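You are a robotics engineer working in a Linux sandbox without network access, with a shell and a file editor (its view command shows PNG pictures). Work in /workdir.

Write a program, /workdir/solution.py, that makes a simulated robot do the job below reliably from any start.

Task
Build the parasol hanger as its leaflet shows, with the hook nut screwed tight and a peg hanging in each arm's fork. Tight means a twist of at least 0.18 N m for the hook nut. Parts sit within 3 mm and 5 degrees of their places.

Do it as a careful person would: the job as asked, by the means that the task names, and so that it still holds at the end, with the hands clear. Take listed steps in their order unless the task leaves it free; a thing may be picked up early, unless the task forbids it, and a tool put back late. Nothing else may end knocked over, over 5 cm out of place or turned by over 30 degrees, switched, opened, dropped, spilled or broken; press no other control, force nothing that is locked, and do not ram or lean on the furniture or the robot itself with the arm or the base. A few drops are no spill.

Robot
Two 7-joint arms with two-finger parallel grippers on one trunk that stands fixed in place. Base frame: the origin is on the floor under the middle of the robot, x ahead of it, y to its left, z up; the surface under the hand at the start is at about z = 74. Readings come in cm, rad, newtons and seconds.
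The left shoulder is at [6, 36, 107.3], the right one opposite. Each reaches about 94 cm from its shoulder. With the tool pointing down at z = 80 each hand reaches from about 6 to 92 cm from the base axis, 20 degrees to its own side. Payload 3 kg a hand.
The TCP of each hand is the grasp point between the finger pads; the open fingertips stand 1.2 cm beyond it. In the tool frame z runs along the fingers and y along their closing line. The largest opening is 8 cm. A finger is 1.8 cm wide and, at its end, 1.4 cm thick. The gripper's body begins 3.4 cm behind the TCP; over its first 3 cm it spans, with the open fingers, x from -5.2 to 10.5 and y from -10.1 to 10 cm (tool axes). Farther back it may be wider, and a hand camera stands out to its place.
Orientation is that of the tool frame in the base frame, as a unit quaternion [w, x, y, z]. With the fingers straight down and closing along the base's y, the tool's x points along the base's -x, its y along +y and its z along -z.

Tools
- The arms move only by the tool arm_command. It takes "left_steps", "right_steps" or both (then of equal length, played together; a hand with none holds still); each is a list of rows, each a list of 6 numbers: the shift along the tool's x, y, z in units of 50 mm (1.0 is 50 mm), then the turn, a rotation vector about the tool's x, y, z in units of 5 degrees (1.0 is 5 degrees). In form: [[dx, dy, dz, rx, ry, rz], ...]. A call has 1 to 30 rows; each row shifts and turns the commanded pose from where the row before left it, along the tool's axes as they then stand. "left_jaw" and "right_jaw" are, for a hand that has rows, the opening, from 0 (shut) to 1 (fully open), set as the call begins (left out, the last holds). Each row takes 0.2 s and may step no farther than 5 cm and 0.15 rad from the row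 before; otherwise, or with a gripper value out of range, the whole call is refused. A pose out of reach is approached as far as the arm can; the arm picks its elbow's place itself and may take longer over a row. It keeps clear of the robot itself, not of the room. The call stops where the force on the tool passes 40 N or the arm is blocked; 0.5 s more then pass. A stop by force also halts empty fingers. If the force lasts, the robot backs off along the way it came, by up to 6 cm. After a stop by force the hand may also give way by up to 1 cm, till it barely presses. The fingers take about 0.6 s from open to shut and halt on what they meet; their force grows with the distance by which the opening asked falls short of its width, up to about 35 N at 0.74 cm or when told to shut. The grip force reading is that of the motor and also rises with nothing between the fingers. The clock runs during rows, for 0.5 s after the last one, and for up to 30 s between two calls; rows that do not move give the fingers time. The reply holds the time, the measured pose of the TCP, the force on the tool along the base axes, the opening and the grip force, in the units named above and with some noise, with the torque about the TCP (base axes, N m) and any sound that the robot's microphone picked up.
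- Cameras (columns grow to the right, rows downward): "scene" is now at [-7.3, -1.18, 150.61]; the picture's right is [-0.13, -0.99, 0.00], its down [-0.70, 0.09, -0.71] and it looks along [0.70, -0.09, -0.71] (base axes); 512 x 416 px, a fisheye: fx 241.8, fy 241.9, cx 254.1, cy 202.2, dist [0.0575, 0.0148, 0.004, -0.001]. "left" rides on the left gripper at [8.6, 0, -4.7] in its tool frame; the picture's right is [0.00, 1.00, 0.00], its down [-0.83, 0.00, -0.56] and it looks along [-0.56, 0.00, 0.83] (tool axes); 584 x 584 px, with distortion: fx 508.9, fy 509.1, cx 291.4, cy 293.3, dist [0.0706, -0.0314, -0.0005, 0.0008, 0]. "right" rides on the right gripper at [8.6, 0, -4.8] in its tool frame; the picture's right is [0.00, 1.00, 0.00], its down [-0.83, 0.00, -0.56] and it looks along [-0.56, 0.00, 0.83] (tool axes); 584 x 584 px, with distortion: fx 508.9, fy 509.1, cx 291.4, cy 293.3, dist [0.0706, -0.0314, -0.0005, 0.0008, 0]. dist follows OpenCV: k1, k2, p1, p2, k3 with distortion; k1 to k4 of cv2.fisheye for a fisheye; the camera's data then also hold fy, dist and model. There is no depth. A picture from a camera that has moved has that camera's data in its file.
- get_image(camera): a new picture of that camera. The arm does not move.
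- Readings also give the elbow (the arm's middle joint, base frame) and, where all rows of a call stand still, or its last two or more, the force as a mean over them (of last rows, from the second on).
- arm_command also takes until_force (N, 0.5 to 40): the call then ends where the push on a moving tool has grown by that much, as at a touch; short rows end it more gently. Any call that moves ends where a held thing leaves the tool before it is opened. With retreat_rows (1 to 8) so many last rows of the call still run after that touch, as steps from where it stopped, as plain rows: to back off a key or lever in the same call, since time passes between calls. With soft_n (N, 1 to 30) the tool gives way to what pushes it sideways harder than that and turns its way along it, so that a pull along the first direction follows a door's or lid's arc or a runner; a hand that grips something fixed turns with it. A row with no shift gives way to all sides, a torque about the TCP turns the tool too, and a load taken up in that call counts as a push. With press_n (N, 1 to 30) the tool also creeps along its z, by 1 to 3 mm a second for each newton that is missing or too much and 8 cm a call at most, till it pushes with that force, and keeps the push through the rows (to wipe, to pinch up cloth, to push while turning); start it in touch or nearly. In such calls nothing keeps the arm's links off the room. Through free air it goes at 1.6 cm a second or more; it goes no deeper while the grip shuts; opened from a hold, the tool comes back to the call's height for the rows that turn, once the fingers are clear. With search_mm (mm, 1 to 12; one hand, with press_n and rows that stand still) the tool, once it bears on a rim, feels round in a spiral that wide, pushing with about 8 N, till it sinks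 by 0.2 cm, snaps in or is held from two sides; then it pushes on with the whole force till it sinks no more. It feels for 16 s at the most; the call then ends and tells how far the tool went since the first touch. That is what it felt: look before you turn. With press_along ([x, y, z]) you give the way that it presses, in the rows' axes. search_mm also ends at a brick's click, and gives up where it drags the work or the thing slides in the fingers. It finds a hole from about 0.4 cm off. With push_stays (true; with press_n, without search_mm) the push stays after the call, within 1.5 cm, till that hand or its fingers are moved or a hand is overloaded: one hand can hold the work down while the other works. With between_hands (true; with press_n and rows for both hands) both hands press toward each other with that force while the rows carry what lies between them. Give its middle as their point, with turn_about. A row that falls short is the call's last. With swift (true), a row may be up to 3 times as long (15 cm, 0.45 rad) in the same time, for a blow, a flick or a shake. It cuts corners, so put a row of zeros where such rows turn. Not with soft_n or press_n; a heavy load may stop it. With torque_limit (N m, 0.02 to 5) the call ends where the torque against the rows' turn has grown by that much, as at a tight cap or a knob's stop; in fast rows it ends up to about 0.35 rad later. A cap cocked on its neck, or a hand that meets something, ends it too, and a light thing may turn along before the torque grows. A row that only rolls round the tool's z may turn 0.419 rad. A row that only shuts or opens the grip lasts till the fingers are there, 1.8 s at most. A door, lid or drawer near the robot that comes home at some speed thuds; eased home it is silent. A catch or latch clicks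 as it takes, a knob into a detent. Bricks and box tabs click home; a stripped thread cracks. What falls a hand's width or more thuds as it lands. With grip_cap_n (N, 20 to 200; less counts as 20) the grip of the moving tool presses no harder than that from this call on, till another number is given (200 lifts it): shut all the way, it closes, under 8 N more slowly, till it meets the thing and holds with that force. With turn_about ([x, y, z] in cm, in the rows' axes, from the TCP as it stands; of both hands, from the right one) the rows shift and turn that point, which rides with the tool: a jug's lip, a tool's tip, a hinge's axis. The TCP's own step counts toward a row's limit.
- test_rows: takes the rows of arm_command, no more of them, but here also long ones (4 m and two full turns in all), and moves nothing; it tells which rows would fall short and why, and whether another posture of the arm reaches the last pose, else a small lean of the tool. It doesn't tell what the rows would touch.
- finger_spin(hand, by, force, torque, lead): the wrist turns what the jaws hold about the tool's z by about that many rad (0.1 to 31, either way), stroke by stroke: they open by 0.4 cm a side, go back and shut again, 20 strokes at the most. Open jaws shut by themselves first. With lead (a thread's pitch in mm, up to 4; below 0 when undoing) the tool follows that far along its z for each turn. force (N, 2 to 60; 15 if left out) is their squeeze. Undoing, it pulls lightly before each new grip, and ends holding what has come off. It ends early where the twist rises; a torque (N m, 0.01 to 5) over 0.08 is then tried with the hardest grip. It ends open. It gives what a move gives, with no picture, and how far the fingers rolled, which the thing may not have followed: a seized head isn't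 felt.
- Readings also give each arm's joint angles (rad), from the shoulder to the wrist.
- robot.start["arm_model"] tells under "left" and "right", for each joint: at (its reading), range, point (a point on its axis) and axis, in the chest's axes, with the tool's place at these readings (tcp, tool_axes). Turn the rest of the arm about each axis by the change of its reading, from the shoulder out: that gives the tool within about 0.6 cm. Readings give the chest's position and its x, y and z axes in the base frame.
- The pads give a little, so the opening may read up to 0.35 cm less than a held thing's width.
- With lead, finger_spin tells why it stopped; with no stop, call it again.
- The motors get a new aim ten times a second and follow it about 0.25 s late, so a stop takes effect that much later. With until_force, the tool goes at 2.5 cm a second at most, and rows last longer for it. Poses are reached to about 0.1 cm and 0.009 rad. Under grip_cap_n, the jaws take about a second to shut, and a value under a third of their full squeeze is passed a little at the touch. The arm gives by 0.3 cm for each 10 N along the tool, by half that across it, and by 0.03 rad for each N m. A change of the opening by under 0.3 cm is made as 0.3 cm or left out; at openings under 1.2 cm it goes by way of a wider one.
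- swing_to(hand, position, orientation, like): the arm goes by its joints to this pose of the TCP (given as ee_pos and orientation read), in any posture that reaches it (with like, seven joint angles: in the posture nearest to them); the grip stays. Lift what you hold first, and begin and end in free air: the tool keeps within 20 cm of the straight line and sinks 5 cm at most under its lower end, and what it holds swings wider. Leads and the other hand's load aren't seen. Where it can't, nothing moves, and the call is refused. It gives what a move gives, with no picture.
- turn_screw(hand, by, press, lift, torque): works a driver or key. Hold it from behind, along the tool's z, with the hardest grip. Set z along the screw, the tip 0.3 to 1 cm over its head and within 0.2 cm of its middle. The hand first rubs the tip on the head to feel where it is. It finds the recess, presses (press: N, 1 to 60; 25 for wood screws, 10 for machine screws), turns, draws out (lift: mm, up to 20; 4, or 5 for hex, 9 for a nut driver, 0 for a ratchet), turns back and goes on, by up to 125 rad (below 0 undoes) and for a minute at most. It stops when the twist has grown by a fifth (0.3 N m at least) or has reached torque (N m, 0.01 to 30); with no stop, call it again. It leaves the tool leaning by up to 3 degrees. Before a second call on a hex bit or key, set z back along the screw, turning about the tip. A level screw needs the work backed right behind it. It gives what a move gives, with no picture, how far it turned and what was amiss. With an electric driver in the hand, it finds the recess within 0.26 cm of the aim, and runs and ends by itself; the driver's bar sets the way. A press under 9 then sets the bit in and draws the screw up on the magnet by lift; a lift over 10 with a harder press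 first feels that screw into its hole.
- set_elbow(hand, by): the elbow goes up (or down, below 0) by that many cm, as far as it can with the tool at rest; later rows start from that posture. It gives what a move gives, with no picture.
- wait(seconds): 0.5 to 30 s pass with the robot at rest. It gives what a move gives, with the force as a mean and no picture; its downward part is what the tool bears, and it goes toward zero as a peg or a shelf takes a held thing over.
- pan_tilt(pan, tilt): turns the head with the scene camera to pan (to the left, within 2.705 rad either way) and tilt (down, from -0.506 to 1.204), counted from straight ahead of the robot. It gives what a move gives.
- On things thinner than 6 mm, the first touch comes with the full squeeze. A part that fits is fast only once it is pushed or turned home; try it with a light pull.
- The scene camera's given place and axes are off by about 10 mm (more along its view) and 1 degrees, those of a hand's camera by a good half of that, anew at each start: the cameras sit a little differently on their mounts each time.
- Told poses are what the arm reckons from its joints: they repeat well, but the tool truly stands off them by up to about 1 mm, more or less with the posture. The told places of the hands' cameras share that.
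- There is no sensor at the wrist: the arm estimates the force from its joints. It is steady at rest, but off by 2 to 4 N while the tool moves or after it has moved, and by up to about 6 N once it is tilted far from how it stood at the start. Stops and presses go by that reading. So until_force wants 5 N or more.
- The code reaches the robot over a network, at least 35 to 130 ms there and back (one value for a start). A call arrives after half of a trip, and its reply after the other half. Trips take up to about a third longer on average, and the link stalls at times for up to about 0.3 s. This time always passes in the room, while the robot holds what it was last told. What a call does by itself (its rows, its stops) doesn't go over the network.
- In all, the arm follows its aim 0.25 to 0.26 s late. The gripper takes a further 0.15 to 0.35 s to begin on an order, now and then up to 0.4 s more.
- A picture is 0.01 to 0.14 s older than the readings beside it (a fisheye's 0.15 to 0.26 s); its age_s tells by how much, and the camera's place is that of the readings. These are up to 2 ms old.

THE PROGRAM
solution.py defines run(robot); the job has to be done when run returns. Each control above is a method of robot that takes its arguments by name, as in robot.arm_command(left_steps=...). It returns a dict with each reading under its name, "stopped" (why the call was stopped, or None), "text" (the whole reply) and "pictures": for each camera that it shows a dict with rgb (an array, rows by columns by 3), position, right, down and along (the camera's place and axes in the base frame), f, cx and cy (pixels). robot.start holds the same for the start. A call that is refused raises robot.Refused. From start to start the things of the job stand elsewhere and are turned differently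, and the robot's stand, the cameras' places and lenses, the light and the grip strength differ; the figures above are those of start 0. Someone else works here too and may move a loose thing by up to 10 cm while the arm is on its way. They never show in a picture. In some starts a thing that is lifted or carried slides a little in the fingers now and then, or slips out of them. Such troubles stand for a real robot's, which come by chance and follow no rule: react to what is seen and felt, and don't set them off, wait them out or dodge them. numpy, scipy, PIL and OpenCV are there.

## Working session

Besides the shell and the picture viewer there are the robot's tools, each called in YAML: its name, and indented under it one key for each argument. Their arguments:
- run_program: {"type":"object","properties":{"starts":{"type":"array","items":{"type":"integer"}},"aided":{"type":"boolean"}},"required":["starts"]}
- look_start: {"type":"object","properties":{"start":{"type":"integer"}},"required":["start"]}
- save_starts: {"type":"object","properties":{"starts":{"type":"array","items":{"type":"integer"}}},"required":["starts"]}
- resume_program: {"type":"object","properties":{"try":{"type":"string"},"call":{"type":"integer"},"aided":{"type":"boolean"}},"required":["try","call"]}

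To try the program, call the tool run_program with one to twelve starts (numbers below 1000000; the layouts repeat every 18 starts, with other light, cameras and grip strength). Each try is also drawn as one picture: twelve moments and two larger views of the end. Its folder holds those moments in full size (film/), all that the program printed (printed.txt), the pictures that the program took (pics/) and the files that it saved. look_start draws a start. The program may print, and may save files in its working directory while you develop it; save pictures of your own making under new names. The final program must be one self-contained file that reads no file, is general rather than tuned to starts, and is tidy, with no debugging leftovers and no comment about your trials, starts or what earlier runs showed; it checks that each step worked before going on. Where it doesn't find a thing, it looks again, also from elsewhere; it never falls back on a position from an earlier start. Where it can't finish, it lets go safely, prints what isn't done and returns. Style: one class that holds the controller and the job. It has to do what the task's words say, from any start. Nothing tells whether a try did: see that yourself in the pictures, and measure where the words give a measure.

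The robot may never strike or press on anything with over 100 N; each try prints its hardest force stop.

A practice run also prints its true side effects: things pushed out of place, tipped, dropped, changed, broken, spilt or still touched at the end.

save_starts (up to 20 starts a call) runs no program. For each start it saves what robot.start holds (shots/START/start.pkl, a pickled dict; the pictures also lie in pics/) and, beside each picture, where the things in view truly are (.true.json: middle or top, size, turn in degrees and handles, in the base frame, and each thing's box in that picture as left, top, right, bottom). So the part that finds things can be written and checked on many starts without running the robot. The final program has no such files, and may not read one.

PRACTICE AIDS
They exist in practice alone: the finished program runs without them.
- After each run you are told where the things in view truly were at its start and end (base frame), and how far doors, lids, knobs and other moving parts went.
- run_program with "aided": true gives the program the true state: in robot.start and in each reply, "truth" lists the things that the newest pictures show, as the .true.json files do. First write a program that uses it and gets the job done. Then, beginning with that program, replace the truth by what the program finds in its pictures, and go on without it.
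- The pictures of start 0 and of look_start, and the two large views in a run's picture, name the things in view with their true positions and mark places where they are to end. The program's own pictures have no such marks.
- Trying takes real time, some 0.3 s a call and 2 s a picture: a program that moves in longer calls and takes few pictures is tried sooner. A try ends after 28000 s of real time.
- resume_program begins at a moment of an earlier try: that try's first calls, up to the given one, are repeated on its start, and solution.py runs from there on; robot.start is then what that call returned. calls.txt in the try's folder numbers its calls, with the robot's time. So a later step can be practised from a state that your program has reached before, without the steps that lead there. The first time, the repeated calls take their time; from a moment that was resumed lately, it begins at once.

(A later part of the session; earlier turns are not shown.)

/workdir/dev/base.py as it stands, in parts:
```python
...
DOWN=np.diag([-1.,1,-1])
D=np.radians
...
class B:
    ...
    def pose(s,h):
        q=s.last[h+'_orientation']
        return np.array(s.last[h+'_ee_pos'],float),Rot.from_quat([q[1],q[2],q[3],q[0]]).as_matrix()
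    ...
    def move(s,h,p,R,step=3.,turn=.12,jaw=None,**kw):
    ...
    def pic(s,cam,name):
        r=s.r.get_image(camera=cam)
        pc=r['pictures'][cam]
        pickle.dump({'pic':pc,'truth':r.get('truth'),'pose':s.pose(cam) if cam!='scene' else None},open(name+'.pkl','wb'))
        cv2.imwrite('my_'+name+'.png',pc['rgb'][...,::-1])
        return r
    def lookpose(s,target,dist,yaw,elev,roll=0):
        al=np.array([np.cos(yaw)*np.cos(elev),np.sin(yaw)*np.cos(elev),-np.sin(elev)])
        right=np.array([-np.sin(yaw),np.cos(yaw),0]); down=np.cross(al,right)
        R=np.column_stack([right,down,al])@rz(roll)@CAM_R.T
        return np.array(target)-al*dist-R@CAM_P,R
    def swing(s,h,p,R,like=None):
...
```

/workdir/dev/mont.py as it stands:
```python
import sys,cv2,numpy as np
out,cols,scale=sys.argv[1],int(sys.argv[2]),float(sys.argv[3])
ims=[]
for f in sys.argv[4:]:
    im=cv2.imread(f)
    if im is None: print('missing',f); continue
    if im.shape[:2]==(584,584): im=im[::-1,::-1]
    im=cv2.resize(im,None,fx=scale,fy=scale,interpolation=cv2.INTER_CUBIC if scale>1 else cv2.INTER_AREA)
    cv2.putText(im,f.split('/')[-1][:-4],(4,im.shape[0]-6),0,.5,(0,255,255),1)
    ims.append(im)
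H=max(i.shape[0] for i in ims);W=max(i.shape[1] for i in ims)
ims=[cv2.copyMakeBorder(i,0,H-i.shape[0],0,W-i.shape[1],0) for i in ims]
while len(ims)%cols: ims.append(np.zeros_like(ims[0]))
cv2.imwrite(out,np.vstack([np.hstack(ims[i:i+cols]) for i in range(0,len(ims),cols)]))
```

run_program:
  starts: [14]
  aided: true

```text
start 14: the program ran to its end; ended at 113 s after 86 calls; force stops 0; side effects: none; picture: runs/004_start14/film.png
truly, at the start (base frame, cm): parasol post middle [70.4, 7.7, 83.1], turned 153.0 degrees; parasol hub middle [46.0, 1.3, 75.2], turned -1.0 degrees; locking disc middle [73.9, -4.6, 74.4], turned -9.0 degrees; parasol arm middle [39.6, 28.4, 75.1], turned 29.0 degrees; hanging peg middle [69.5, -20.3, 78.6], turned -108.0 degrees; parasol arm middle [33.3, 7.1, 75.1], turned -144.0 degrees; hanging peg middle [68.1, -24.2, 78.6], turned -108.0 degrees; parasol arm middle [49.4, 29.0, 75.8], turned -86.0 degrees; hanging peg middle [66.8, -28.2, 78.6], turned -108.0 degrees; parasol arm middle [58.9, 8.0, 75.1], turned -177.0 degrees; hanging peg middle [65.5, -32.2, 78.6], turned -108.0 degrees; parasol arm middle [35.1, -8.6, 75.1], turned 170.0 degrees; hanging peg middle [73.6, -21.6, 78.6], turned -108.0 degrees; parasol arm middle [38.4, -23.6, 75.1], turned 119.0 degrees; hanging peg middle [72.3, -25.6, 78.6], turned -108.0 degrees; parasol arm middle [55.1, -25.7, 75.9], turned -95.0 degrees
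truly, at the end (base frame, cm): parasol post middle [70.4, 7.7, 83.1], turned 153.0 degrees; parasol hub middle [46.0, 1.3, 75.2], turned -1.0 degrees; locking disc middle [73.9, -4.6, 74.4], turned -9.0 degrees; parasol arm middle [39.6, 28.4, 75.1], turned 29.0 degrees; hanging peg middle [69.5, -20.3, 78.6], turned -108.0 degrees; parasol arm middle [33.3, 7.1, 75.1], turned -144.0 degrees; hanging peg middle [68.1, -24.2, 78.6], turned -108.0 degrees; parasol arm middle [49.4, 29.0, 75.8], turned -86.0 degrees; hanging peg middle [66.8, -28.2, 78.6], turned -108.0 degrees; parasol arm middle [58.9, 8.0, 75.1], turned -177.0 degrees; hanging peg middle [65.5, -32.2, 78.6], turned -108.0 degrees; parasol arm middle [35.1, -8.6, 75.1], turned 170.0 degrees; hanging peg middle [73.6, -21.6, 78.6], turned -108.0 degrees; parasol arm middle [38.4, -23.6, 75.1], turned 119.0 degrees; hanging peg middle [72.3, -25.6, 78.6], turned -108.0 degrees; parasol arm middle [55.1, -25.7, 75.9], turned -95.0 degrees
3  0.02  0.05] [-0.13  0.21 -0.08] [0.098, 0.141, 0.222, 2.004, 1.272, 0.586, 0.716] dt 3.3 None
right swing [ 65.87  -3.61 110.81] err [-0.02  0.04 -0.  ] [-0.03 -0.13  0.22] [1.279, 0.246, -0.724, 1.934, -1.07, 0.681, -0.709] dt 4.0 None
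right swing [ 40 -42 112] err [-0.01  0.01  0.  ] [ 0.34 -0.11 -0.11] [0.302, -0.737, -0.396, 2.562, -0.269, 1.285, 0.08] dt 2.5 None
4.0 62.4
0.0 64.1
8.0 66.0
real 56.24777817726135 66.0
right swing [ 46  -5 100] err [ 0.04 -0.11 -0.01] [ 0.11  0.11 -0.11] [0.613, -0.037, 0.044, 2.307, 0.005, 0.869, 0.654] dt 2.8 None
right move [50.37  1.3  80.32] err [-0.05  0.07  0.1 ] [-0.04 -0.08  0.25] F [0.5, 1.8, -1.8] w 8.0 t 71.0
right move [48.23  1.3  81.03] err [ 0.05 -0.02 -0.08] [ 0.22  0.18 -0.24] F [-1.0, 1.2, -1.0] w 8.0 t 72.7
right move [47.74  2.   81.17] err [ 0.01 -0.02 -0.03] [-0.16 -0.21  0.01] F [0.8, -0.1, -1.2] w 8.0 t 74.2
right move [46.73  3.03 81.17] err [-0.03 -0.03  0.01] [-0.18 -0.16  0.16] F [-1.1, -0.7, 0.5] w 8.0 t 76.3
right move [44.26  1.3  82.65] err [ 0.02  0.03 -0.07] [0.  0.2 0. ] F [-1.1, -0.7, 1.3] w 8.0 t 79.9
right move [48.17 -0.87 80.56] err [0.03 0.05 0.03] [-0.06 -0.1   0.09] F [-0.5, 1.5, -0.8] w 8.0 t 82.6
right move [ 50 -10 100] err [-0.08 -0.04  0.02] [-0.23 -0.11 -0.23] F [0.6, 0.1, -0.7] w 8.0 t 85.0
right move [74.59 -4.35 82.63] err [-0.05  0.11 -0.06] [0.24 0.17 0.05] F [0.2, 0.5, -0.6] w 8.0 t 87.9
right move [75.61 -2.89 83.14] err [-0.63 -0.69 -0.24] [  3.87  -5.99 -11.44] F [-0.1, 2.1, 0.7] w 8.0 t 89.6
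right move [ 60 -10 100] err [0.16 0.06 0.03] [0.34 0.34 0.  ] F [-0.7, 0.1, -1.2] w 8.0 t 93.0
right move [68.64  6.8  97.26] err [-0.15 -0.13 -0.01] [-0.18 -0.2  -0.07] F [-1.6, -0.9, 1.0] w 8.0 t 95.8
right move [69.41  5.99 97.26] err [-0.01  0.12 -0.06] [-0.35 -0.12  0.01] F [0.7, -0.1, 1.6] w 8.0 t 98.2
right move [63.24  0.54 98.62] err [ 0.05 -0.11  0.06] [ 0.33 -0.06 -0.02] F [-1.8, -1.0, 0.4] w 8.0 t 99.7
right move [72.09  9.39 95.44] err [-1.69 -1.61  0.6 ] [ 6.06 -5.84 -0.05] F [0.2, 1.1, 0.0] w 8.0 t 101.7
right move [ 55 -20 105] err [ 0.04 -0.06 -0.01] [-0.23  0.    0.11] F [-1.0, 0.2, 0.0] w 8.0 t 105.0
right move [ 63.62 -31.59  87.26] err [0.01 0.06 0.06] [0.2  0.11 0.23] F [0.0, 0.5, 0.8] w 8.0 t 107.2
right move [ 64.89 -34.08  87.26] err [-0.02 -0.04 -0.04] [ 0.11 -0.02 -0.15] F [-0.3, 0.4, -0.9] w 8.0 t 110.7
right move [ 60.07 -34.18  87.47] err [-0.02  0.02  0.  ] [-0.21  0.22 -0.2 ] F [-1.1, -1.8, 0.8] w 8.0 t 113.0
real 95.58823728561401 113.0
```

```bash
cd /workdir; head -70 runs/004_start14/printed.txt | cut -c1-400; grep real runs/004_start14/printed.txt
```

```text
right swing [ 40 -42 112] err [ 0.04 -0.01 -0.02] [ 0.23 -0.11  0.  ] [-0.199, -0.675, 0.019, 2.571, 0.016, 1.243, -0.19] dt 1.3 None
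t: 1.3
left_ee_pos: [66.98, 16.66, 109.15]
left_orientation: [0.0, 0.0, 1.0, 0.0]
left_force: [-0.1, 0.1, -0.1]
left_ft_torque: [0.13, 0.18, 0.03]
left_gripper_width: 8.0
left_gripper_force: 0.0
left_joint angles: [0.227, 0.269, 0.089, 1.662, -0.026, 1.213, 0.323]
left_elbow: [21.7, 31.6, 135.6]
right_ee_pos: [40.04, -42.01, 111.98]
right_orientation: [0.001, 0.0, 1.0, 0.002]
right_force: [0.0, 1.0, -0.4]
right_ft_torque: [-0.16, 0.11, 0.0]
right_gripper_width: 8.0
right_gripper_force: 0.0
right_joint angles: [-0.199, -0.675, 0.019, 2.571, 0.016, 1.243, -0.19]
right_elbow: [-7.01, -33.2, 137.1]
chest position: [0.01, 0.02, 107.31]
chest axes: [[1.0, -0.0001, 0.0], [0.0001, 1.0, 0.0], [0.0, 0.0, 1.0]]
head pan, tilt: [-0.288, 0.916]
left swing [ 40  42 112] err [0.02 0.02 0.  ] [0.23 0.   0.11] [-0.197, -0.675, 0.019, 2.571, 0.009, 1.244, -0.183] dt 2.3 None
dict_keys(['stopped', 'text', 'every row is in reach', 'truth', 'pictures']) every row is in reach
every row is in reach
left swing [ 65.86   3.9  110.77] err [ 0.05  0.07 -0.01] [-0.   -0.12  0.21] [0.543, 0.283, -0.044, 1.649, -0.058, 1.03, 0.358] dt 3.2 None
left swing [ 70.78  14.45 110.77] err [ 0.04 -0.07  0.06] [0.09 0.17 0.07] [-0.03, 0.321, 0.387, 1.618, -0.061, 1.052, -0.34] dt 2.6 None
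left swing [ 66.29  -5.82 110.77] err [-0.02  0.01  0.03] [ 0.31  0.1  -0.08] [1.035, 0.583, -0.559, 1.267, 0.162, 1.241, 0.791] dt 2.8 None
refused it found no way there; nothing moved
left swing [ 61.79   7.02 106.43] err [-0.08 -0.01 -0.03] [-0.2  -0.07  0.13] [0.555, 0.094, -0.066, 2.086, -0.126, 0.609, 0.321] dt 2.3 None
left swing [ 66.39   3.77 111.19] err [ 0.05 -0.02  0.03] [ 0.13  0.05 -0.09] [0.581, 0.302, 0.045, 1.658, -0.693, 1.087, -0.29] dt 1.7 None
left swing [ 69.03  11.   111.19] err [ 0.03 -0.03  0.06] [-0.08  0.07  0.28] [-0.387, 0.295, 0.735, 1.798, 0.45, 0.843, 0.56] dt 2.5 None
left swing [ 65.87   3.61 110.81] err [-0.02  0.    0.07] [ 0.23 -0.02  0.07] [0.667, 0.194, -0.051, 1.918, -1.213, 0.801, -0.656] dt 3.1 None
left swing [ 68.73  11.46 110.81] err [-0.04 -0.05 -0.03] [0.04 0.09 0.01] [0.098, 0.141, 0.22, 2.005, 1.276, 0.588, 0.71] dt 4.2 None
left swing [ 40  42 112] err [ 0.01 -0.02  0.03] [ 0.   -0.11 -0.23] [-0.494, -0.703, 0.267, 2.567, 0.18, 1.262, -0.347] dt 2.4 None
4.0 30.0
0.0 31.7
8.0 33.8
right swing [ 65.86  -3.9  110.77] err [-0.05 -0.08 -0.01] [-0.14  0.21 -0.21] [0.531, 0.283, -0.028, 1.648, -0.063, 1.037, 0.361] dt 3.2 None
right swing [ 70.78 -14.45 110.77] err [-0.05  0.04  0.03] [-0.01 -0.05 -0.08] [-0.03, 0.314, 0.387, 1.628, -0.059, 1.044, -0.342] dt 2.6 None
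right swing [ 66.29   5.82 110.77] err [ 0.03 -0.1  -0.06] [ 0.01 -0.18 -0.  ] [1.037, 0.581, -0.562, 1.278, 0.164, 1.229, 0.787] dt 3.5 None
refused it found no way there; nothing moved
right swing [ 61.79  -7.02 106.43] err [ 0.01 -0.02 -0.01] [ 0.23 -0.3  -0.13] [0.529, 0.094, -0.04, 2.086, -0.136, 0.606, 0.326] dt 2.2 None
right swing [ 69.03 -11.   111.19] err [ 0.02  0.06 -0.06] [ 0.08  0.07 -0.28] [-0.065, 0.246, 0.374, 1.787, 0.585, 0.887, 0.48] dt 2.6 None
right swing [ 66.39  -3.77 111.19] err [-0.02  0.11  0.  ] [0.31 0.03 0.04] [1.07, 0.333, -0.522, 1.679, -0.494, 1.005, -0.389] dt 2.9 None
right swing [ 68.73 -11.46 110.81] err [-0.03  0.02  0.05] [-0.13  0.21 -0.08] [0.098, 0.141, 0.222, 2.004, 1.272, 0.586, 0.716] dt 3.3 None
right swing [ 65.87  -3.61 110.81] err [-0.02  0.04 -0.  ] [-0.03 -0.13  0.22] [1.279, 0.246, -0.724, 1.934, -1.07, 0.681, -0.709] dt 4.0 None
right swing [ 40 -42 112] err [-0.01  0.01  0.  ] [ 0.34 -0.11 -0.11] [0.302, -0.737, -0.396, 2.562, -0.269, 1.285, 0.08] dt 2.5 None
4.0 62.4
0.0 64.1
8.0 66.0
real 56.24777817726135 66.0
right swing [ 46  -5 100] err [ 0.04 -0.11 -0.01] [ 0.11  0.11 -0.11] [0.613, -0.037, 0.044, 2.307, 0.005, 0.869, 0.654] dt 2.8 None
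right move [50.37  1.3  80.32] err [-0.05  0.07  0.1 ] [-0.04 -0.08  0.25] F [0.5, 1.8, -1.8] w 8.0 t 71.0
right move [48.23  1.3  81.03] err [ 0.05 -0.02 -0.08] [ 0.22  0.18 -0.24] F [-1.0, 1.2, -1.0] w 8.0 t 72.7
right move [47.74  2.   81.17] err [ 0.01 -0.02 -0.03] [-0.16 -0.21  0.01] F [0.8, -0.1, -1.2] w 8.0 t 74.2
right move [46.73  3.03 81.17] err [-0.03 -0.03  0.01] [-0.18 -0.16  0.16] F [-1.1, -0.7, 0.5] w 8.0 t 76.3
right move [44.26  1.3  82.65] err [ 0.02  0.03 -0.07] [0.  0.2 0. ] F [-1.1, -0.7, 1.3] w 8.0 t 79.9
right move [48.17 -0.87 80.56] err [0.03 0.05 0.03] [-0.06 -0.1   0.09] F [-0.5, 1.5, -0.8] w 8.0 t 82.6
right move [ 50 -10 100] err [-0.08 -0.04  0.02] [-0.23 -0.11 -0.23] F [0.6, 0.1, -0.7] w 8.0 t 85.0
right move [74.59 -4.35 82.63] err [-0.05  0.11 -0.06] [0.24 0.17 0.05] F [0.2, 0.5, -0.6] w 8.0 t 87.9
right move [75.61 -2.89 83.14] err [-0.63 -0.69 -0.24] [  3.87  -5.99 -11.44] F [-0.1, 2.1, 0.7] w 8.0 t 89.6
right move [ 60 -10 100] err [0.16 0.06 0.03] [0.34 0.34 0.  ] F [-0.7, 0.1, -1.2] w 8.0 t 93.0
right move [68.64  6.8  97.26] err [-0.15 -0.13 -0.01] [-0.18 -0.2  -0.07] F [-1.6, -0.9, 1.0] w 8.0 t 95.8
right move [69.41  5.99 97.26] err [-0.01  0.12 -0.06] [-0.35 -0.12  0.01] F [0.7, -0.1, 1.6] w 8.0 t 98.2
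right move [63.24  0.54 98.62] err [ 0.05 -0.11  0.06] [ 0.33 -0.06 -0.02] F [-1.8, -1.0, 0.4] w 8.0 t 99.7
right move [72.09  9.39 95.44] err [-1.69 -1.61  0.6 ] [ 6.06 -5.84 -0.05] F [0.2, 1.1, 0.0] w 8.0 t 101.7
right move [ 55 -20 105] err [ 0.04 -0.06 -0.01] [-0.23  0.    0.11] F [-1.0, 0.2, 0.0] w 8.0 t 105.0
right move [ 63.62 -31.59  87.26] err [0.01 0.06 0.06] [0.2  0.11 0.23] F [0.0, 0.5, 0.8] w 8.0 t 107.2
right move [ 64.89 -34.08  87.26] err [-0.02 -0.04 -0.04] [ 0.11 -0.02 -0.15] F [-0.3, 0.4, -0.9] w 8.0 t 110.7
right move [ 60.07 -34.18  87.47] err [-0.02  0.02  0.  ] [-0.21  0.22 -0.2 ] F [-1.1, -1.8, 0.8] w 8.0 t 113.0
real 56.24777817726135 66.0
real 95.58823728561401 113.0
```

```bash
cd /workdir; cat > dev/cal0.py <<'EOF'
import numpy as np, cv2, pickle, glob, sys, time
from scipy.spatial.transform import Rotation as Rot
from scipy.optimize import least_squares
def load(f):
    d=pickle.load(open(f,'rb')); return d
def K(p): return np.array([[p['f'],0,p['cx']],[0,p['fy'],p['cy']],[0,0,1]])
def Rc(p):
    R=np.column_stack([p['right'],p['down'],p['along']]); u,_,v=np.linalg.svd(R); return u@v
def calib(pics,verbose=True):
    sift=cv2.SIFT_create(1500,contrastThreshold=0.02)
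    F=[]
    for p in pics:
        g=cv2.cvtColor(p['rgb'],cv2.COLOR_RGB2GRAY)
        m=np.full(g.shape,255,np.uint8); m[470:,:110]=0; m[470:,-110:]=0
        k,d=sift.detectAndCompute(g,m)
        uv=np.array([a.pt for a in k])-0.25
        n=cv2.undistortPoints(uv[:,None],K(p),np.array(p['dist']))[:,0]
        F.append((np.c_[n,np.ones(len(n))],d))
    bf=cv2.BFMatcher()
    I=[];J=[];A=[];Bv=[]
    Rs=np.array([Rc(p) for p in pics]); Ps=np.array([p['position'] for p in pics])
    par={}
    def find(a):
        while par.setdefault(a,a)!=a: a=par[a]
        return a
    for i in range(len(pics)):
        for j in range(i):
            ms=[a for a,b in bf.knnMatch(F[i][1],F[j][1],k=2) if a.distance<.75*b.distance]
            ia=np.array([m.queryIdx for m in ms]); ib=np.array([m.trainIdx for m in ms])
            a=F[i][0][ia]; b=F[j][0][ib]
            if len(a)<15: continue
            E,ok=cv2.findEssentialMat(a[:,:2],b[:,:2],np.eye(3),cv2.RANSAC,.999,1/500)
            for x,y in zip(ia[ok[:,0]>0],ib[ok[:,0]>0]): par[find((i,x))]=find((j,y))
    tr={}
    for a in list(par): tr.setdefault(find(a),[]).append(a)
    tr=[t for t in tr.values() if len(t)>=3 and len({a for a,_ in t})==len(t)]
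    vi=np.array([a for t in tr for a,_ in t]); ti=np.array([k for k,t in enumerate(tr) for _ in t]); ob=np.array([F[a][0][b] for t in tr for a,b in t])
    n=len(pics)
    def cams(x):
        R=Rs@Rot.from_rotvec(x[:3]).as_matrix(); P=Ps+Rs@x[3:6]
        e=x[6:].reshape(n,6)
        return Rot.from_rotvec(e[:,:3]).as_matrix()@R,P+e[:,3:]
    def res(x,vi,ti,ob):
        R,P=cams(x)
        d=np.einsum('nij,nj->ni',R[vi],ob); d/=np.linalg.norm(d,axis=1)[:,None]
        M=np.eye(3)-d[:,:,None]*d[:,None,:]
        H=np.zeros((ti.max()+1,3,3))+1e-9*np.eye(3); g=np.zeros((ti.max()+1,3))
        np.add.at(H,ti,M); np.add.at(g,ti,np.einsum('nij,nj->ni',M,P[vi]))
        X=np.linalg.solve(H,g[...,None])[...,0]
        c=np.einsum('nji,nj->ni',R[vi],X[ti]-P[vi])
        return (c[:,:2]/c[:,2:]-ob[:,:2])*509,X
    x=np.zeros(6+6*n)
    W=np.r_[[1/.02]*3,[1/1.]*3,np.tile([1/.0006]*3+[1/.04]*3,n)]
    for thr in (25,3,1.2,1.):
        r,_=res(x,vi,ti,ob); bad=np.unique(ti[np.linalg.norm(r,axis=1)>thr]); k=~np.isin(ti,bad)
        def f(x):
            r=res(x,vi[k],ti[k],ob[k])[0].ravel()/.4
            return np.r_[np.sign(r)*np.sqrt(2*np.log1p(r*r/2)),x*W]
        s=least_squares(f,x,x_scale=1/W,max_nfev=15); x=s.x
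    C=np.linalg.inv(s.jac.T@s.jac)
    if verbose:
        print(len(tr),k.sum(),'rms',np.sqrt(np.mean(res(x,vi[k],ti[k],ob[k])[0]**2)))
        print('rot',np.degrees(x[:3]).round(3),'+-',np.degrees(np.sqrt(np.diag(C)[:3])).round(3),'t',x[3:6].round(3),'+-',np.sqrt(np.diag(C)[3:6]).round(3))
        e=x[6:].reshape(n,6); print(np.c_[np.degrees(e[:,:3]),e[:,3:]].round(3))
    return x[:6]
if __name__=='__main__':
    for h in ('left','right'):
        ds=[load(f) for f in sorted(glob.glob(sys.argv[1]+f'/cal_{h}*.pkl'))]
        for d in ds[:3]:
            p,R=d['pose']; print((R.T@(d['pic']['position']-p)).round(3),np.degrees(Rot.from_matrix(R.T@Rc(d['pic'])).as_euler('xyz')).round(2))
        t=time.time(); x=calib([d['pic'] for d in ds]); print(time.time()-t)
        np.save(sys.argv[1]+f'/he_{h}.npy',x)
EOF
python3 dev/cal0.py runs/004_start14; R=runs/004_start14; python3 dev/mont.py v/a.png 3 1 $R/my_hub[0-5].png;
```

```text
[ 8.556 -0.02  -4.699] [-3.412e+01 -3.000e-02  8.996e+01]
[ 8.574 -0.072 -4.683] [-3.412e+01 -8.000e-02  8.991e+01]
[ 8.57e+00  1.00e-03 -4.69e+00] [-3.414e+01 -4.000e-02  8.991e+01]
865 3929 rms 0.18556071347016864
rot [ 0.032 -0.069  0.277] +- [0.018 0.021 0.095] t [-0.227  0.584  0.013] +- [0.021 0.024 0.99 ]
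[[-0.016  0.01   0.002 -0.02   0.007  0.012]
 [-0.003 -0.012 -0.     0.01   0.003 -0.008]
 [ 0.006  0.003  0.008 -0.005  0.003  0.01 ]
 [ 0.005  0.003 -0.011 -0.006  0.006  0.007]
 [-0.004 -0.001  0.011  0.01   0.002 -0.014]
 [-0.009 -0.004  0.     0.012 -0.01   0.007]
 [ 0.022 -0.013 -0.024 -0.007 -0.005 -0.007]
 [ 0.003  0.01   0.02   0.006 -0.006 -0.007]]
6.343956232070923
[ 8.549  0.06  -4.681] [-3.419e+01  4.000e-02  8.997e+01]
[ 8.486  0.059 -4.702] [-3.413e+01 -2.000e-02  8.996e+01]
[ 8.58   0.115 -4.691] [-3.415e+01 -6.000e-02  8.992e+01]
1155 5409 rms 0.18468701229284876
rot [-0.09   0.181 -0.384] +- [0.017 0.019 0.083] t [ 0.017 -0.103  0.02 ] +- [0.019 0.02  0.981]
[[-0.003  0.003 -0.011 -0.007  0.008  0.013]
 [ 0.    -0.001  0.016  0.009 -0.018 -0.004]
 [ 0.013 -0.011 -0.012 -0.004 -0.006  0.004]
 [-0.015  0.015 -0.002  0.002 -0.004  0.011]
 [-0.009  0.001 -0.006 -0.01   0.01  -0.007]
 [-0.006 -0.002  0.016 -0.     0.024  0.001]
 [ 0.016 -0.009 -0.015  0.013  0.008 -0.015]
 [ 0.003  0.     0.012 -0.003 -0.021 -0.003]]
9.054001808166504
```

View /workdir/v/a.png

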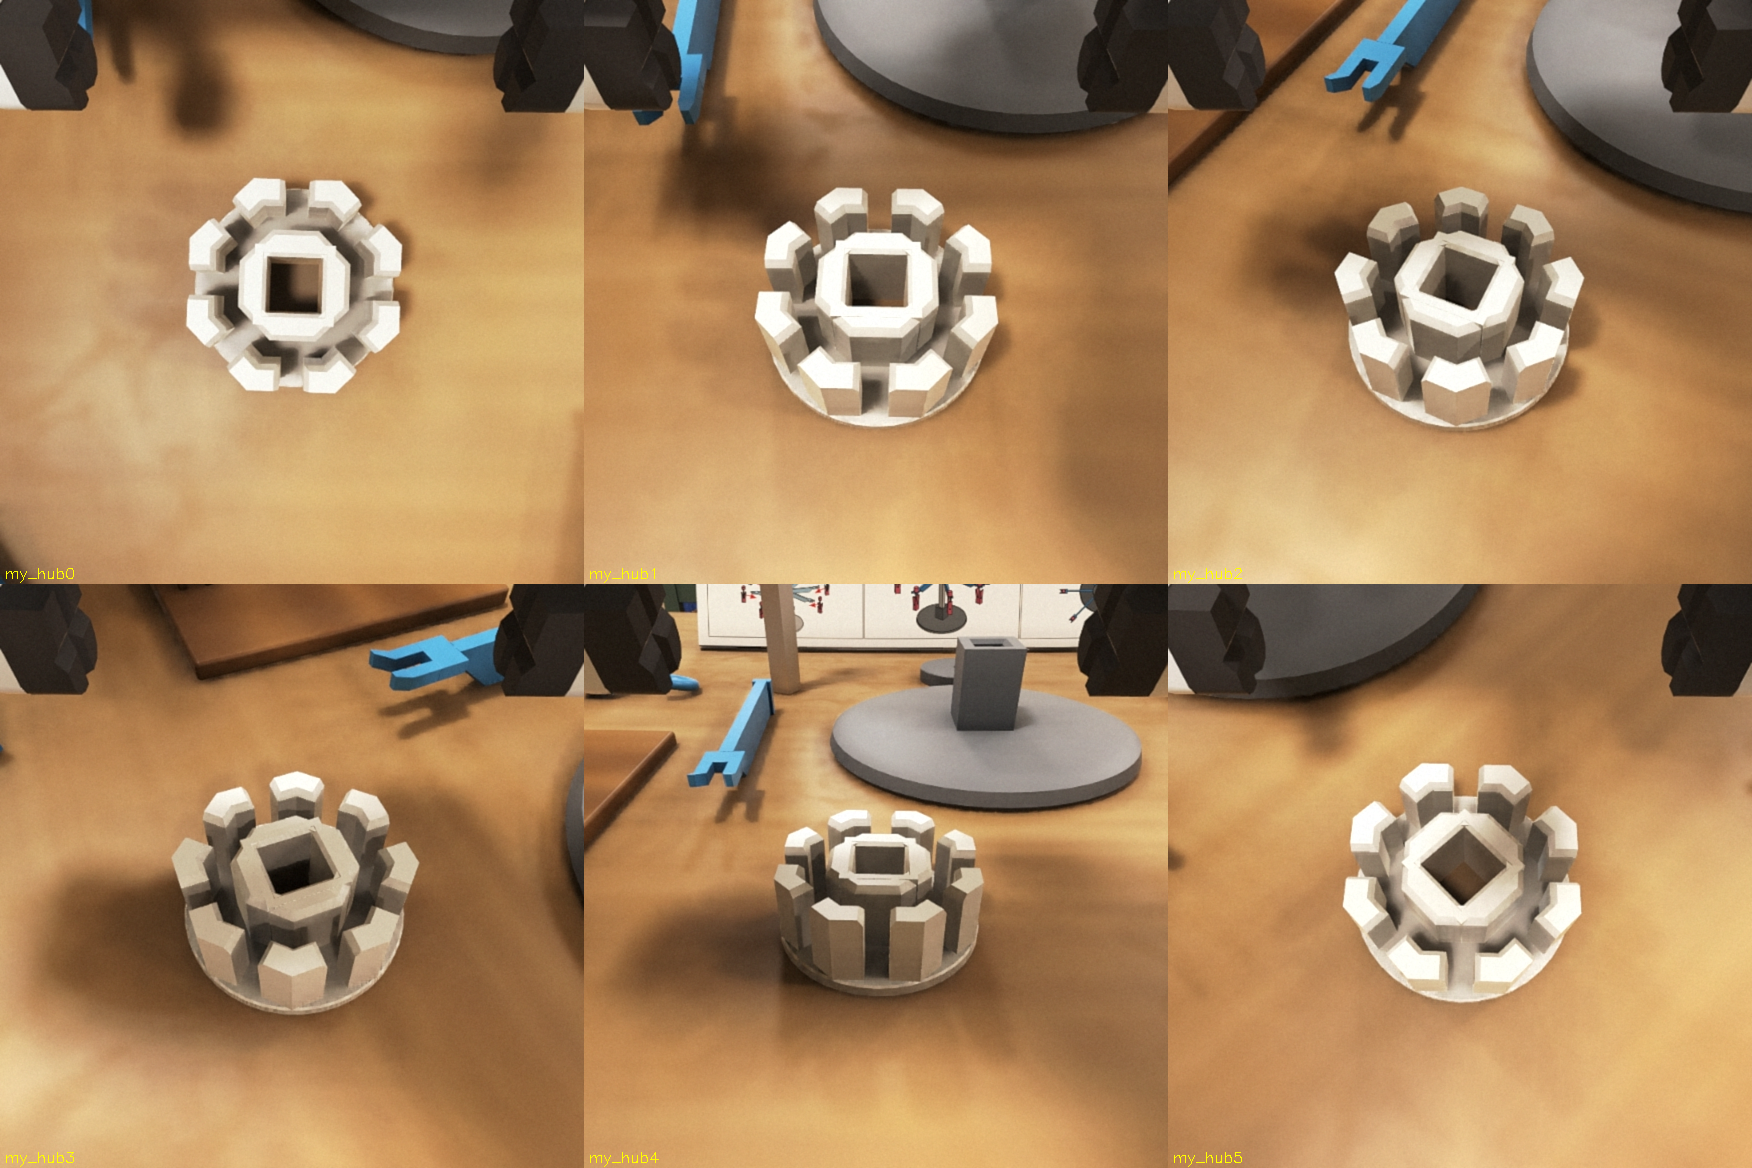

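```bash
cd /workdir; cat >> dev/base.py <<'EOF'
import builtins
_log=open('log.txt','w')
def print(*a): builtins.print(*a,file=_log,flush=True)
EOF
cat dev/base.py > solution.py; cat >> solution.py <<'EOF'
def run(robot):
    import time
    b=B(robot); t0=time.time()
    b.swing('right',[40,-42,112],DOWN); 
    b.swing('left',[40,42,112],DOWN)
    h='right'
    def show(tag,r):
        b.last=r; p,R=b.pose(h); print(tag,r['t'],p,np.degrees(Rot.from_matrix(R@DOWN.T).as_rotvec()).round(2),r[h+'_force'],r['stopped'])
    b.move(h,[60,-10,105],DOWN)
    for i in range(4): show('wait',robot.wait(seconds=.5))
    for i in range(3): show('zero',robot.arm_command(right_steps=[[0]*6]))
    for ax in (0,1,2):
        for d in (.02,.02,.02,.05,.05,-.02,-.02,-.05,-.1,.1):
            row=[0]*6; row[ax]=d/5
            show(f'step {ax} {d}',robot.arm_command(right_steps=[row,[0]*6]))
    show('wait',robot.wait(seconds=1))
    for ax in (3,4,5):
        for d in (.2,.2,-.2,-.5,.3):
            row=[0]*6; row[ax]=d/5
            show(f'rot {ax} {d}',robot.arm_command(right_steps=[row,[0]*6]))
    for k in range(2):
        for ax in (0,1):
            row=[0]*6; row[ax]=.02*(1-2*k)
            show(f'slow {ax}',robot.arm_command(right_steps=[row]*10)); show('wait',robot.wait(seconds=.5))
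    for k in range(2):
        show('down',robot.arm_command(right_steps=[[0,0,.04,0,0,0]]*15)); show('wait',robot.wait(seconds=.5))
        show('up',robot.arm_command(right_steps=[[0,0,-.2,0,0,0]]*3)); show('wait',robot.wait(seconds=.5))
    b.swing('right',[40,-42,112],DOWN); 
    for h,sg in (('left',1),('right',-1)):
        for i,(tg,d,yaw,el,roll) in enumerate([([88,0,82],52,-10,45,0),([88,5,82],36,-40,45,0),([88,12,84],40,10,40,0),([85,-3,78],45,-25,55,70),([90,8,86],36,-20,40,-70),([80,5,78],42,-20,60,0)]):
            p,R=b.lookpose(np.array(tg)*[1,sg,1],d,D(yaw*sg),D(el),D(roll*sg))
            if b.swing(h,p,R): b.last=robot.wait(seconds=.5); b.pic(h,f'cal_{h}1{i}')
        b.swing(h,[40,42*sg,112],DOWN)
EOF
```

```text
(no output)
```

run_program:
  starts: [14]

```text
start 14: the program ran to its end; ended at 140 s after 111 calls; force stops 0; side effects: none; picture: runs/005_start14/film.png
truly, at the start (base frame, cm): parasol post middle [70.4, 7.7, 83.1], turned 153.0 degrees; parasol hub middle [46.0, 1.3, 75.2], turned -1.0 degrees; locking disc middle [73.9, -4.6, 74.4], turned -9.0 degrees; parasol arm middle [39.6, 28.4, 75.1], turned 29.0 degrees; hanging peg middle [69.5, -20.3, 78.6], turned -108.0 degrees; parasol arm middle [33.3, 7.1, 75.1], turned -144.0 degrees; hanging peg middle [68.1, -24.2, 78.6], turned -108.0 degrees; parasol arm middle [49.4, 29.0, 75.8], turned -86.0 degrees; hanging peg middle [66.8, -28.2, 78.6], turned -108.0 degrees; parasol arm middle [58.9, 8.0, 75.1], turned -177.0 degrees; hanging peg middle [65.5, -32.2, 78.6], turned -108.0 degrees; parasol arm middle [35.1, -8.6, 75.1], turned 170.0 degrees; hanging peg middle [73.6, -21.6, 78.6], turned -108.0 degrees; parasol arm middle [38.4,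 -23.6, 75.1], turned 119.0 degrees; hanging peg middle [72.3, -25.6, 78.6], turned -108.0 degrees; parasol arm middle [55.1, -25.7, 75.9], turned -95.0 degrees
truly, at the end (base frame, cm): parasol post middle [70.4, 7.7, 83.1], turned 153.0 degrees; parasol hub middle [46.0, 1.3, 75.2], turned -1.0 degrees; locking disc middle [73.9, -4.6, 74.4], turned -9.0 degrees; parasol arm middle [39.6, 28.4, 75.1], turned 29.0 degrees; hanging peg middle [69.5, -20.3, 78.6], turned -108.0 degrees; parasol arm middle [33.3, 7.1, 75.1], turned -144.0 degrees; hanging peg middle [68.1, -24.2, 78.6], turned -108.0 degrees; parasol arm middle [49.4, 29.0, 75.8], turned -86.0 degrees; hanging peg middle [66.8, -28.2, 78.6], turned -108.0 degrees; parasol arm middle [58.9, 8.0, 75.1], turned -177.0 degrees; hanging peg middle [65.5, -32.2, 78.6], turned -108.0 degrees; parasol arm middle [35.1, -8.6, 75.1], turned 170.0 degrees; hanging peg middle [73.6, -21.6, 78.6], turned -108.0 degrees; parasol arm middle [38.4, -23.6, 75.1], turned 119.0 degrees; hanging peg middle [72.3, -25.6, 78.6], turned -108.0 degrees; parasol arm middle [55.1, -25.7, 75.9], turned -95.0 degrees
```

```bash
cd /workdir; R=runs/005_start14; grep -v swing $R/log.txt | cut -c1-110;  python3 dev/cal0.py $R | grep -E "rot|rms"; cp $R/cal_*.pkl runs/004_start14/;  python3 dev/cal0.py runs/004_start14 | grep -E "rot|rms"
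```

```text
right move [ 60 -10 105] err [0.03 0.04 0.  ] [-0.23  0.11  0.  ] F [0.8, 0.7, -0.2] w 8.0 t 7.0
wait 8.1 [ 60.02 -10.01 104.97] [0. 0. 0.] [0.5, 0.1, -0.4] None
wait 9.2 [ 60.02 -10.01 104.97] [0. 0. 0.] [0.5, 0.1, -0.3] None
wait 10.3 [ 60.02 -10.01 104.97] [0. 0. 0.] [0.5, 0.0, -0.3] None
wait 11.3 [ 60.02 -10.01 104.97] [0. 0. 0.] [0.6, 0.0, -0.3] None
zero 12.1 [ 60.02 -10.01 104.97] [0. 0. 0.] [0.5, 0.1, -0.3] None
zero 12.9 [ 60.02 -10.01 104.97] [0. 0. 0.] [0.6, 0.1, -0.2] None
zero 13.7 [ 60.02 -10.01 104.97] [0. 0. 0.] [0.5, 0.1, -0.2] None
step 0 0.02 14.7 [ 60.02 -10.01 104.97] [0. 0. 0.] [0.5, 0.1, -0.3] None
step 0 0.02 15.7 [ 60.02 -10.01 104.97] [0. 0. 0.] [0.6, 0.0, -0.3] None
step 0 0.02 16.6 [ 59.94  -9.97 104.98] [0. 0. 0.] [0.2, 0.3, 0.0] None
step 0 0.05 17.6 [ 59.95  -9.97 104.98] [0. 0. 0.] [0.3, 0.2, 0.0] None
step 0 0.05 18.6 [ 59.86 -10.03 104.94] [0. 0. 0.] [-0.4, 0.5, -0.1] None
step 0 -0.02 19.6 [ 59.86 -10.02 104.95] [0. 0. 0.] [-0.2, 0.6, -0.1] None
step 0 -0.02 20.6 [ 59.86 -10.02 104.94] [0. 0. 0.] [-0.2, 0.5, -0.2] None
step 0 -0.05 21.5 [ 59.95 -10.05 104.95] [0. 0. 0.] [-0.1, 0.7, -0.1] None
step 0 -0.1 22.5 [ 60.03  -9.98 104.96] [0. 0. 0.] [-0.2, 0.6, 0.1] None
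step 0 0.1 23.5 [ 59.92  -9.98 104.97] [0. 0. 0.] [-0.3, 0.2, -0.3] None
step 1 0.02 24.5 [ 59.93  -9.98 104.96] [0. 0. 0.] [-0.3, 0.3, -0.4] None
step 1 0.02 25.5 [ 59.93  -9.98 104.97] [0. 0. 0.] [-0.2, 0.3, -0.4] None
step 1 0.02 26.4 [ 59.93  -9.98 104.97] [0. 0. 0.] [-0.2, 0.2, -0.3] None
step 1 0.05 27.4 [ 59.96  -9.89 104.95] [0. 0. 0.] [-0.1, 0.3, -0.7] None
step 1 0.05 28.4 [ 59.96  -9.9  104.96] [0. 0. 0.] [-0.1, 0.1, -0.8] None
step 1 -0.02 29.4 [ 59.96  -9.89 104.96] [0. 0. 0.] [-0.3, 0.2, -0.8] None
step 1 -0.02 30.4 [ 59.96  -9.89 104.96] [0. 0. 0.] [-0.1, 0.1, -0.8] None
step 1 -0.05 31.3 [ 59.93  -9.98 104.98] [0. 0. 0.] [0.1, 0.0, -0.4] None
step 1 -0.1 32.3 [ 59.93  -9.97 104.98] [0. 0. 0.] [0.0, 0.0, -0.3] None
step 1 0.1 33.3 [ 59.93  -9.97 104.98] [0. 0. 0.] [0.0, 0.0, -0.3] None
step 2 0.02 34.3 [ 59.93  -9.97 104.98] [0. 0. 0.] [0.1, 0.1, -0.3] None
step 2 0.02 35.5 [ 59.93  -9.97 104.98] [0. 0. 0.] [0.0, 0.0, -0.4] None
step 2 0.02 36.5 [ 59.93  -9.97 104.98] [0. 0. 0.] [0.1, 0.0, -0.3] None
step 2 0.05 37.4 [ 59.94  -9.98 104.87] [0. 0. 0.] [-0.3, -0.3, -0.1] None
step 2 0.05 38.4 [ 59.94  -9.98 104.87] [0. 0. 0.] [-0.2, -0.4, -0.3] None
step 2 -0.02 39.4 [ 59.94  -9.98 104.87] [0. 0. 0.] [-0.2, -0.3, -0.3] None
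step 2 -0.02 40.4 [ 59.94  -9.98 104.87] [0. 0. 0.] [-0.3, -0.4, -0.3] None
step 2 -0.05 41.4 [ 59.94  -9.98 104.87] [0. 0. 0.] [-0.2, -0.5, -0.2] None
step 2 -0.1 42.3 [ 59.95  -9.98 104.94] [0. 0. 0.] [-0.6, -0.4, 0.2] None
step 2 0.1 43.3 [ 59.95  -9.98 104.94] [0. 0. 0.] [-0.6, -0.4, 0.2] None
wait 44.9 [ 59.95  -9.98 104.94] [0. 0. 0.] [-0.6, -0.4, 0.1] None
rot 3 0.2 45.9 [ 59.95  -9.98 104.94] [0. 0. 0.] [-0.7, -0.3, 0.1] None
rot 3 0.2 46.9 [ 59.95  -9.98 104.94] [-0.46  0.23  0.  ] [-1.2, -0.7, -0.5] None
rot 3 -0.2 47.8 [ 59.94  -9.96 104.92] [0. 0. 0.] [-1.5, -0.4, -0.1] None
rot 3 -0.5 48.8 [ 59.95  -9.96 104.92] [ 0.46 -0.11  0.  ] [-1.3, 0.3, -0.3] None
rot 3 0.3 49.8 [ 59.95  -9.96 104.91] [0. 0. 0.] [-1.4, -0.3, 0.0] None
rot 4 0.2 50.8 [ 59.95  -9.96 104.92] [0. 0. 0.] [-1.3, -0.2, 0.0] None
rot 4 0.2 51.8 [ 59.96  -9.96 104.92] [0.11 0.57 0.  ] [-1.4, 0.2, -0.1] None
rot 4 -0.2 52.8 [ 59.95  -9.96 104.92] [0. 0. 0.] [-1.3, 0.1, -0.1] None
rot 4 -0.5 53.8 [ 59.95  -9.96 104.93] [-0.23 -0.46  0.  ] [-1.1, 0.7, 0.1] None
rot 4 0.3 54.7 [ 59.95  -9.96 104.9 ] [0. 0. 0.] [-1.9, 0.9, 0.4] None
rot 5 0.2 55.7 [ 59.96  -9.96 104.9 ] [0. 0. 0.] [-1.9, 0.8, 0.4] None
rot 5 0.2 56.7 [ 59.96  -9.96 104.9 ] [ 0.    0.   -0.46] [-1.8, 1.3, 0.4] None
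rot 5 -0.2 57.7 [ 59.95  -9.96 104.9 ] [ 0.    0.   -0.46] [-1.8, 1.4, 0.3] None
rot 5 -0.5 58.6 [ 59.95  -9.95 104.9 ] [0.   0.   0.34] [-1.3, 1.4, 0.6] None
rot 5 0.3 59.6 [ 59.95  -9.96 104.89] [ 0.    0.   -0.23] [-1.6, 1.2, 0.7] None
slow 0 62.2 [ 59.    -9.93 104.92] [ 0.    0.   -0.11] [-0.7, 0.3, 0.5] None
wait 63.3 [ 59.01  -9.94 104.92] [ 0.    0.   -0.11] [-0.7, 0.4, 0.6] None
slow 1 66.1 [ 58.99  -8.92 104.95] [ 0.    0.   -0.11] [-0.9, -0.6, 1.5] None
wait 67.2 [ 58.99  -8.94 104.96] [ 0.    0.   -0.11] [-0.8, -0.4, 1.3] None
slow 0 69.8 [ 59.93  -8.97 104.93] [ 0.    0.   -0.11] [0.0, 0.4, 1.4] None
wait 70.8 [ 59.93  -8.97 104.93] [ 0.    0.   -0.11] [-0.1, 0.4, 1.3] None
slow 1 73.4 [ 59.94  -9.93 104.89] [ 0.    0.   -0.23] [-1.1, 0.9, 0.3] None
wait 74.5 [ 59.94  -9.91 104.88] [ 0.    0.   -0.11] [-1.1, 1.0, 0.2] None
down 78.1 [ 59.97  -9.95 101.85] [ 0.    0.   -0.11] [0.0, -0.1, -0.8] None
wait 79.2 [ 59.97  -9.95 101.9 ] [ 0.    0.   -0.11] [0.1, 0.0, -0.8] None
up 80.4 [ 59.92  -9.97 104.97] [ 0.    0.   -0.23] [1.0, 0.7, -0.5] None
wait 81.4 [ 59.93  -9.96 104.95] [ 0.    0.   -0.11] [1.0, 0.5, -0.6] None
down 85.0 [ 59.97  -9.96 101.88] [ 0.    0.   -0.11] [0.7, 0.9, 0.3] None
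wait 86.1 [ 59.97  -9.97 101.9 ] [ 0.    0.   -0.11] [0.7, 1.0, 0.3] None
up 87.3 [ 59.95  -9.97 104.86] [ 0.    0.   -0.23] [-0.4, -0.5, -1.7] None
wait 88.3 [ 59.98  -9.95 104.91] [ 0.    0.   -0.23] [-0.3, 0.4, -1.6] None
504 1883 rms 0.19741601697010064
rot [ 0.036 -0.072  0.234] +- [0.033 0.034 0.12 ] t [-0.237  0.598 -1.458] +- [0.032 0.032 0.113]
712 2694 rms 0.19388551041525243
rot [-0.067  0.184 -0.395] +- [0.03  0.031 0.108] t [ 0.012 -0.099 -0.36 ] +- [0.03  0.03  0.109]
1175 6279 rms 0.19808366003273403
rot [ 0.028 -0.064  0.285] +- [0.015 0.016 0.064] t [-0.241  0.598 -1.48 ] +- [0.016 0.016 0.097]
1506 8454 rms 0.19878281743377718
rot [-0.088  0.184 -0.382] +- [0.014 0.015 0.058] t [ 0.013 -0.107 -0.374] +- [0.015 0.016 0.094]
```

```bash
cd /workdir; python3 -c "
import cv2,numpy as np
R='runs/004_start14/'
rows=[]
for h in ('left','right'):
  for j in (2,0,1):
    im=cv2.imread(R+f'my_fin_{h}{j}.png')[440:]
    im=(255*(im/255.)**.5).astype(np.uint8)
    rows.append(cv2.resize(im,None,fx=2,fy=2,interpolation=cv2.INTER_CUBIC))
cv2.imwrite('v/a.png',np.vstack(rows))
"; python3 dev/mont.py v/b.png 3 1 runs/004_start14/my_post[0-2].png runs/004_start14/my_disc0.png runs/004_start14/my_peg[01].png
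```

```text
(no output)
```

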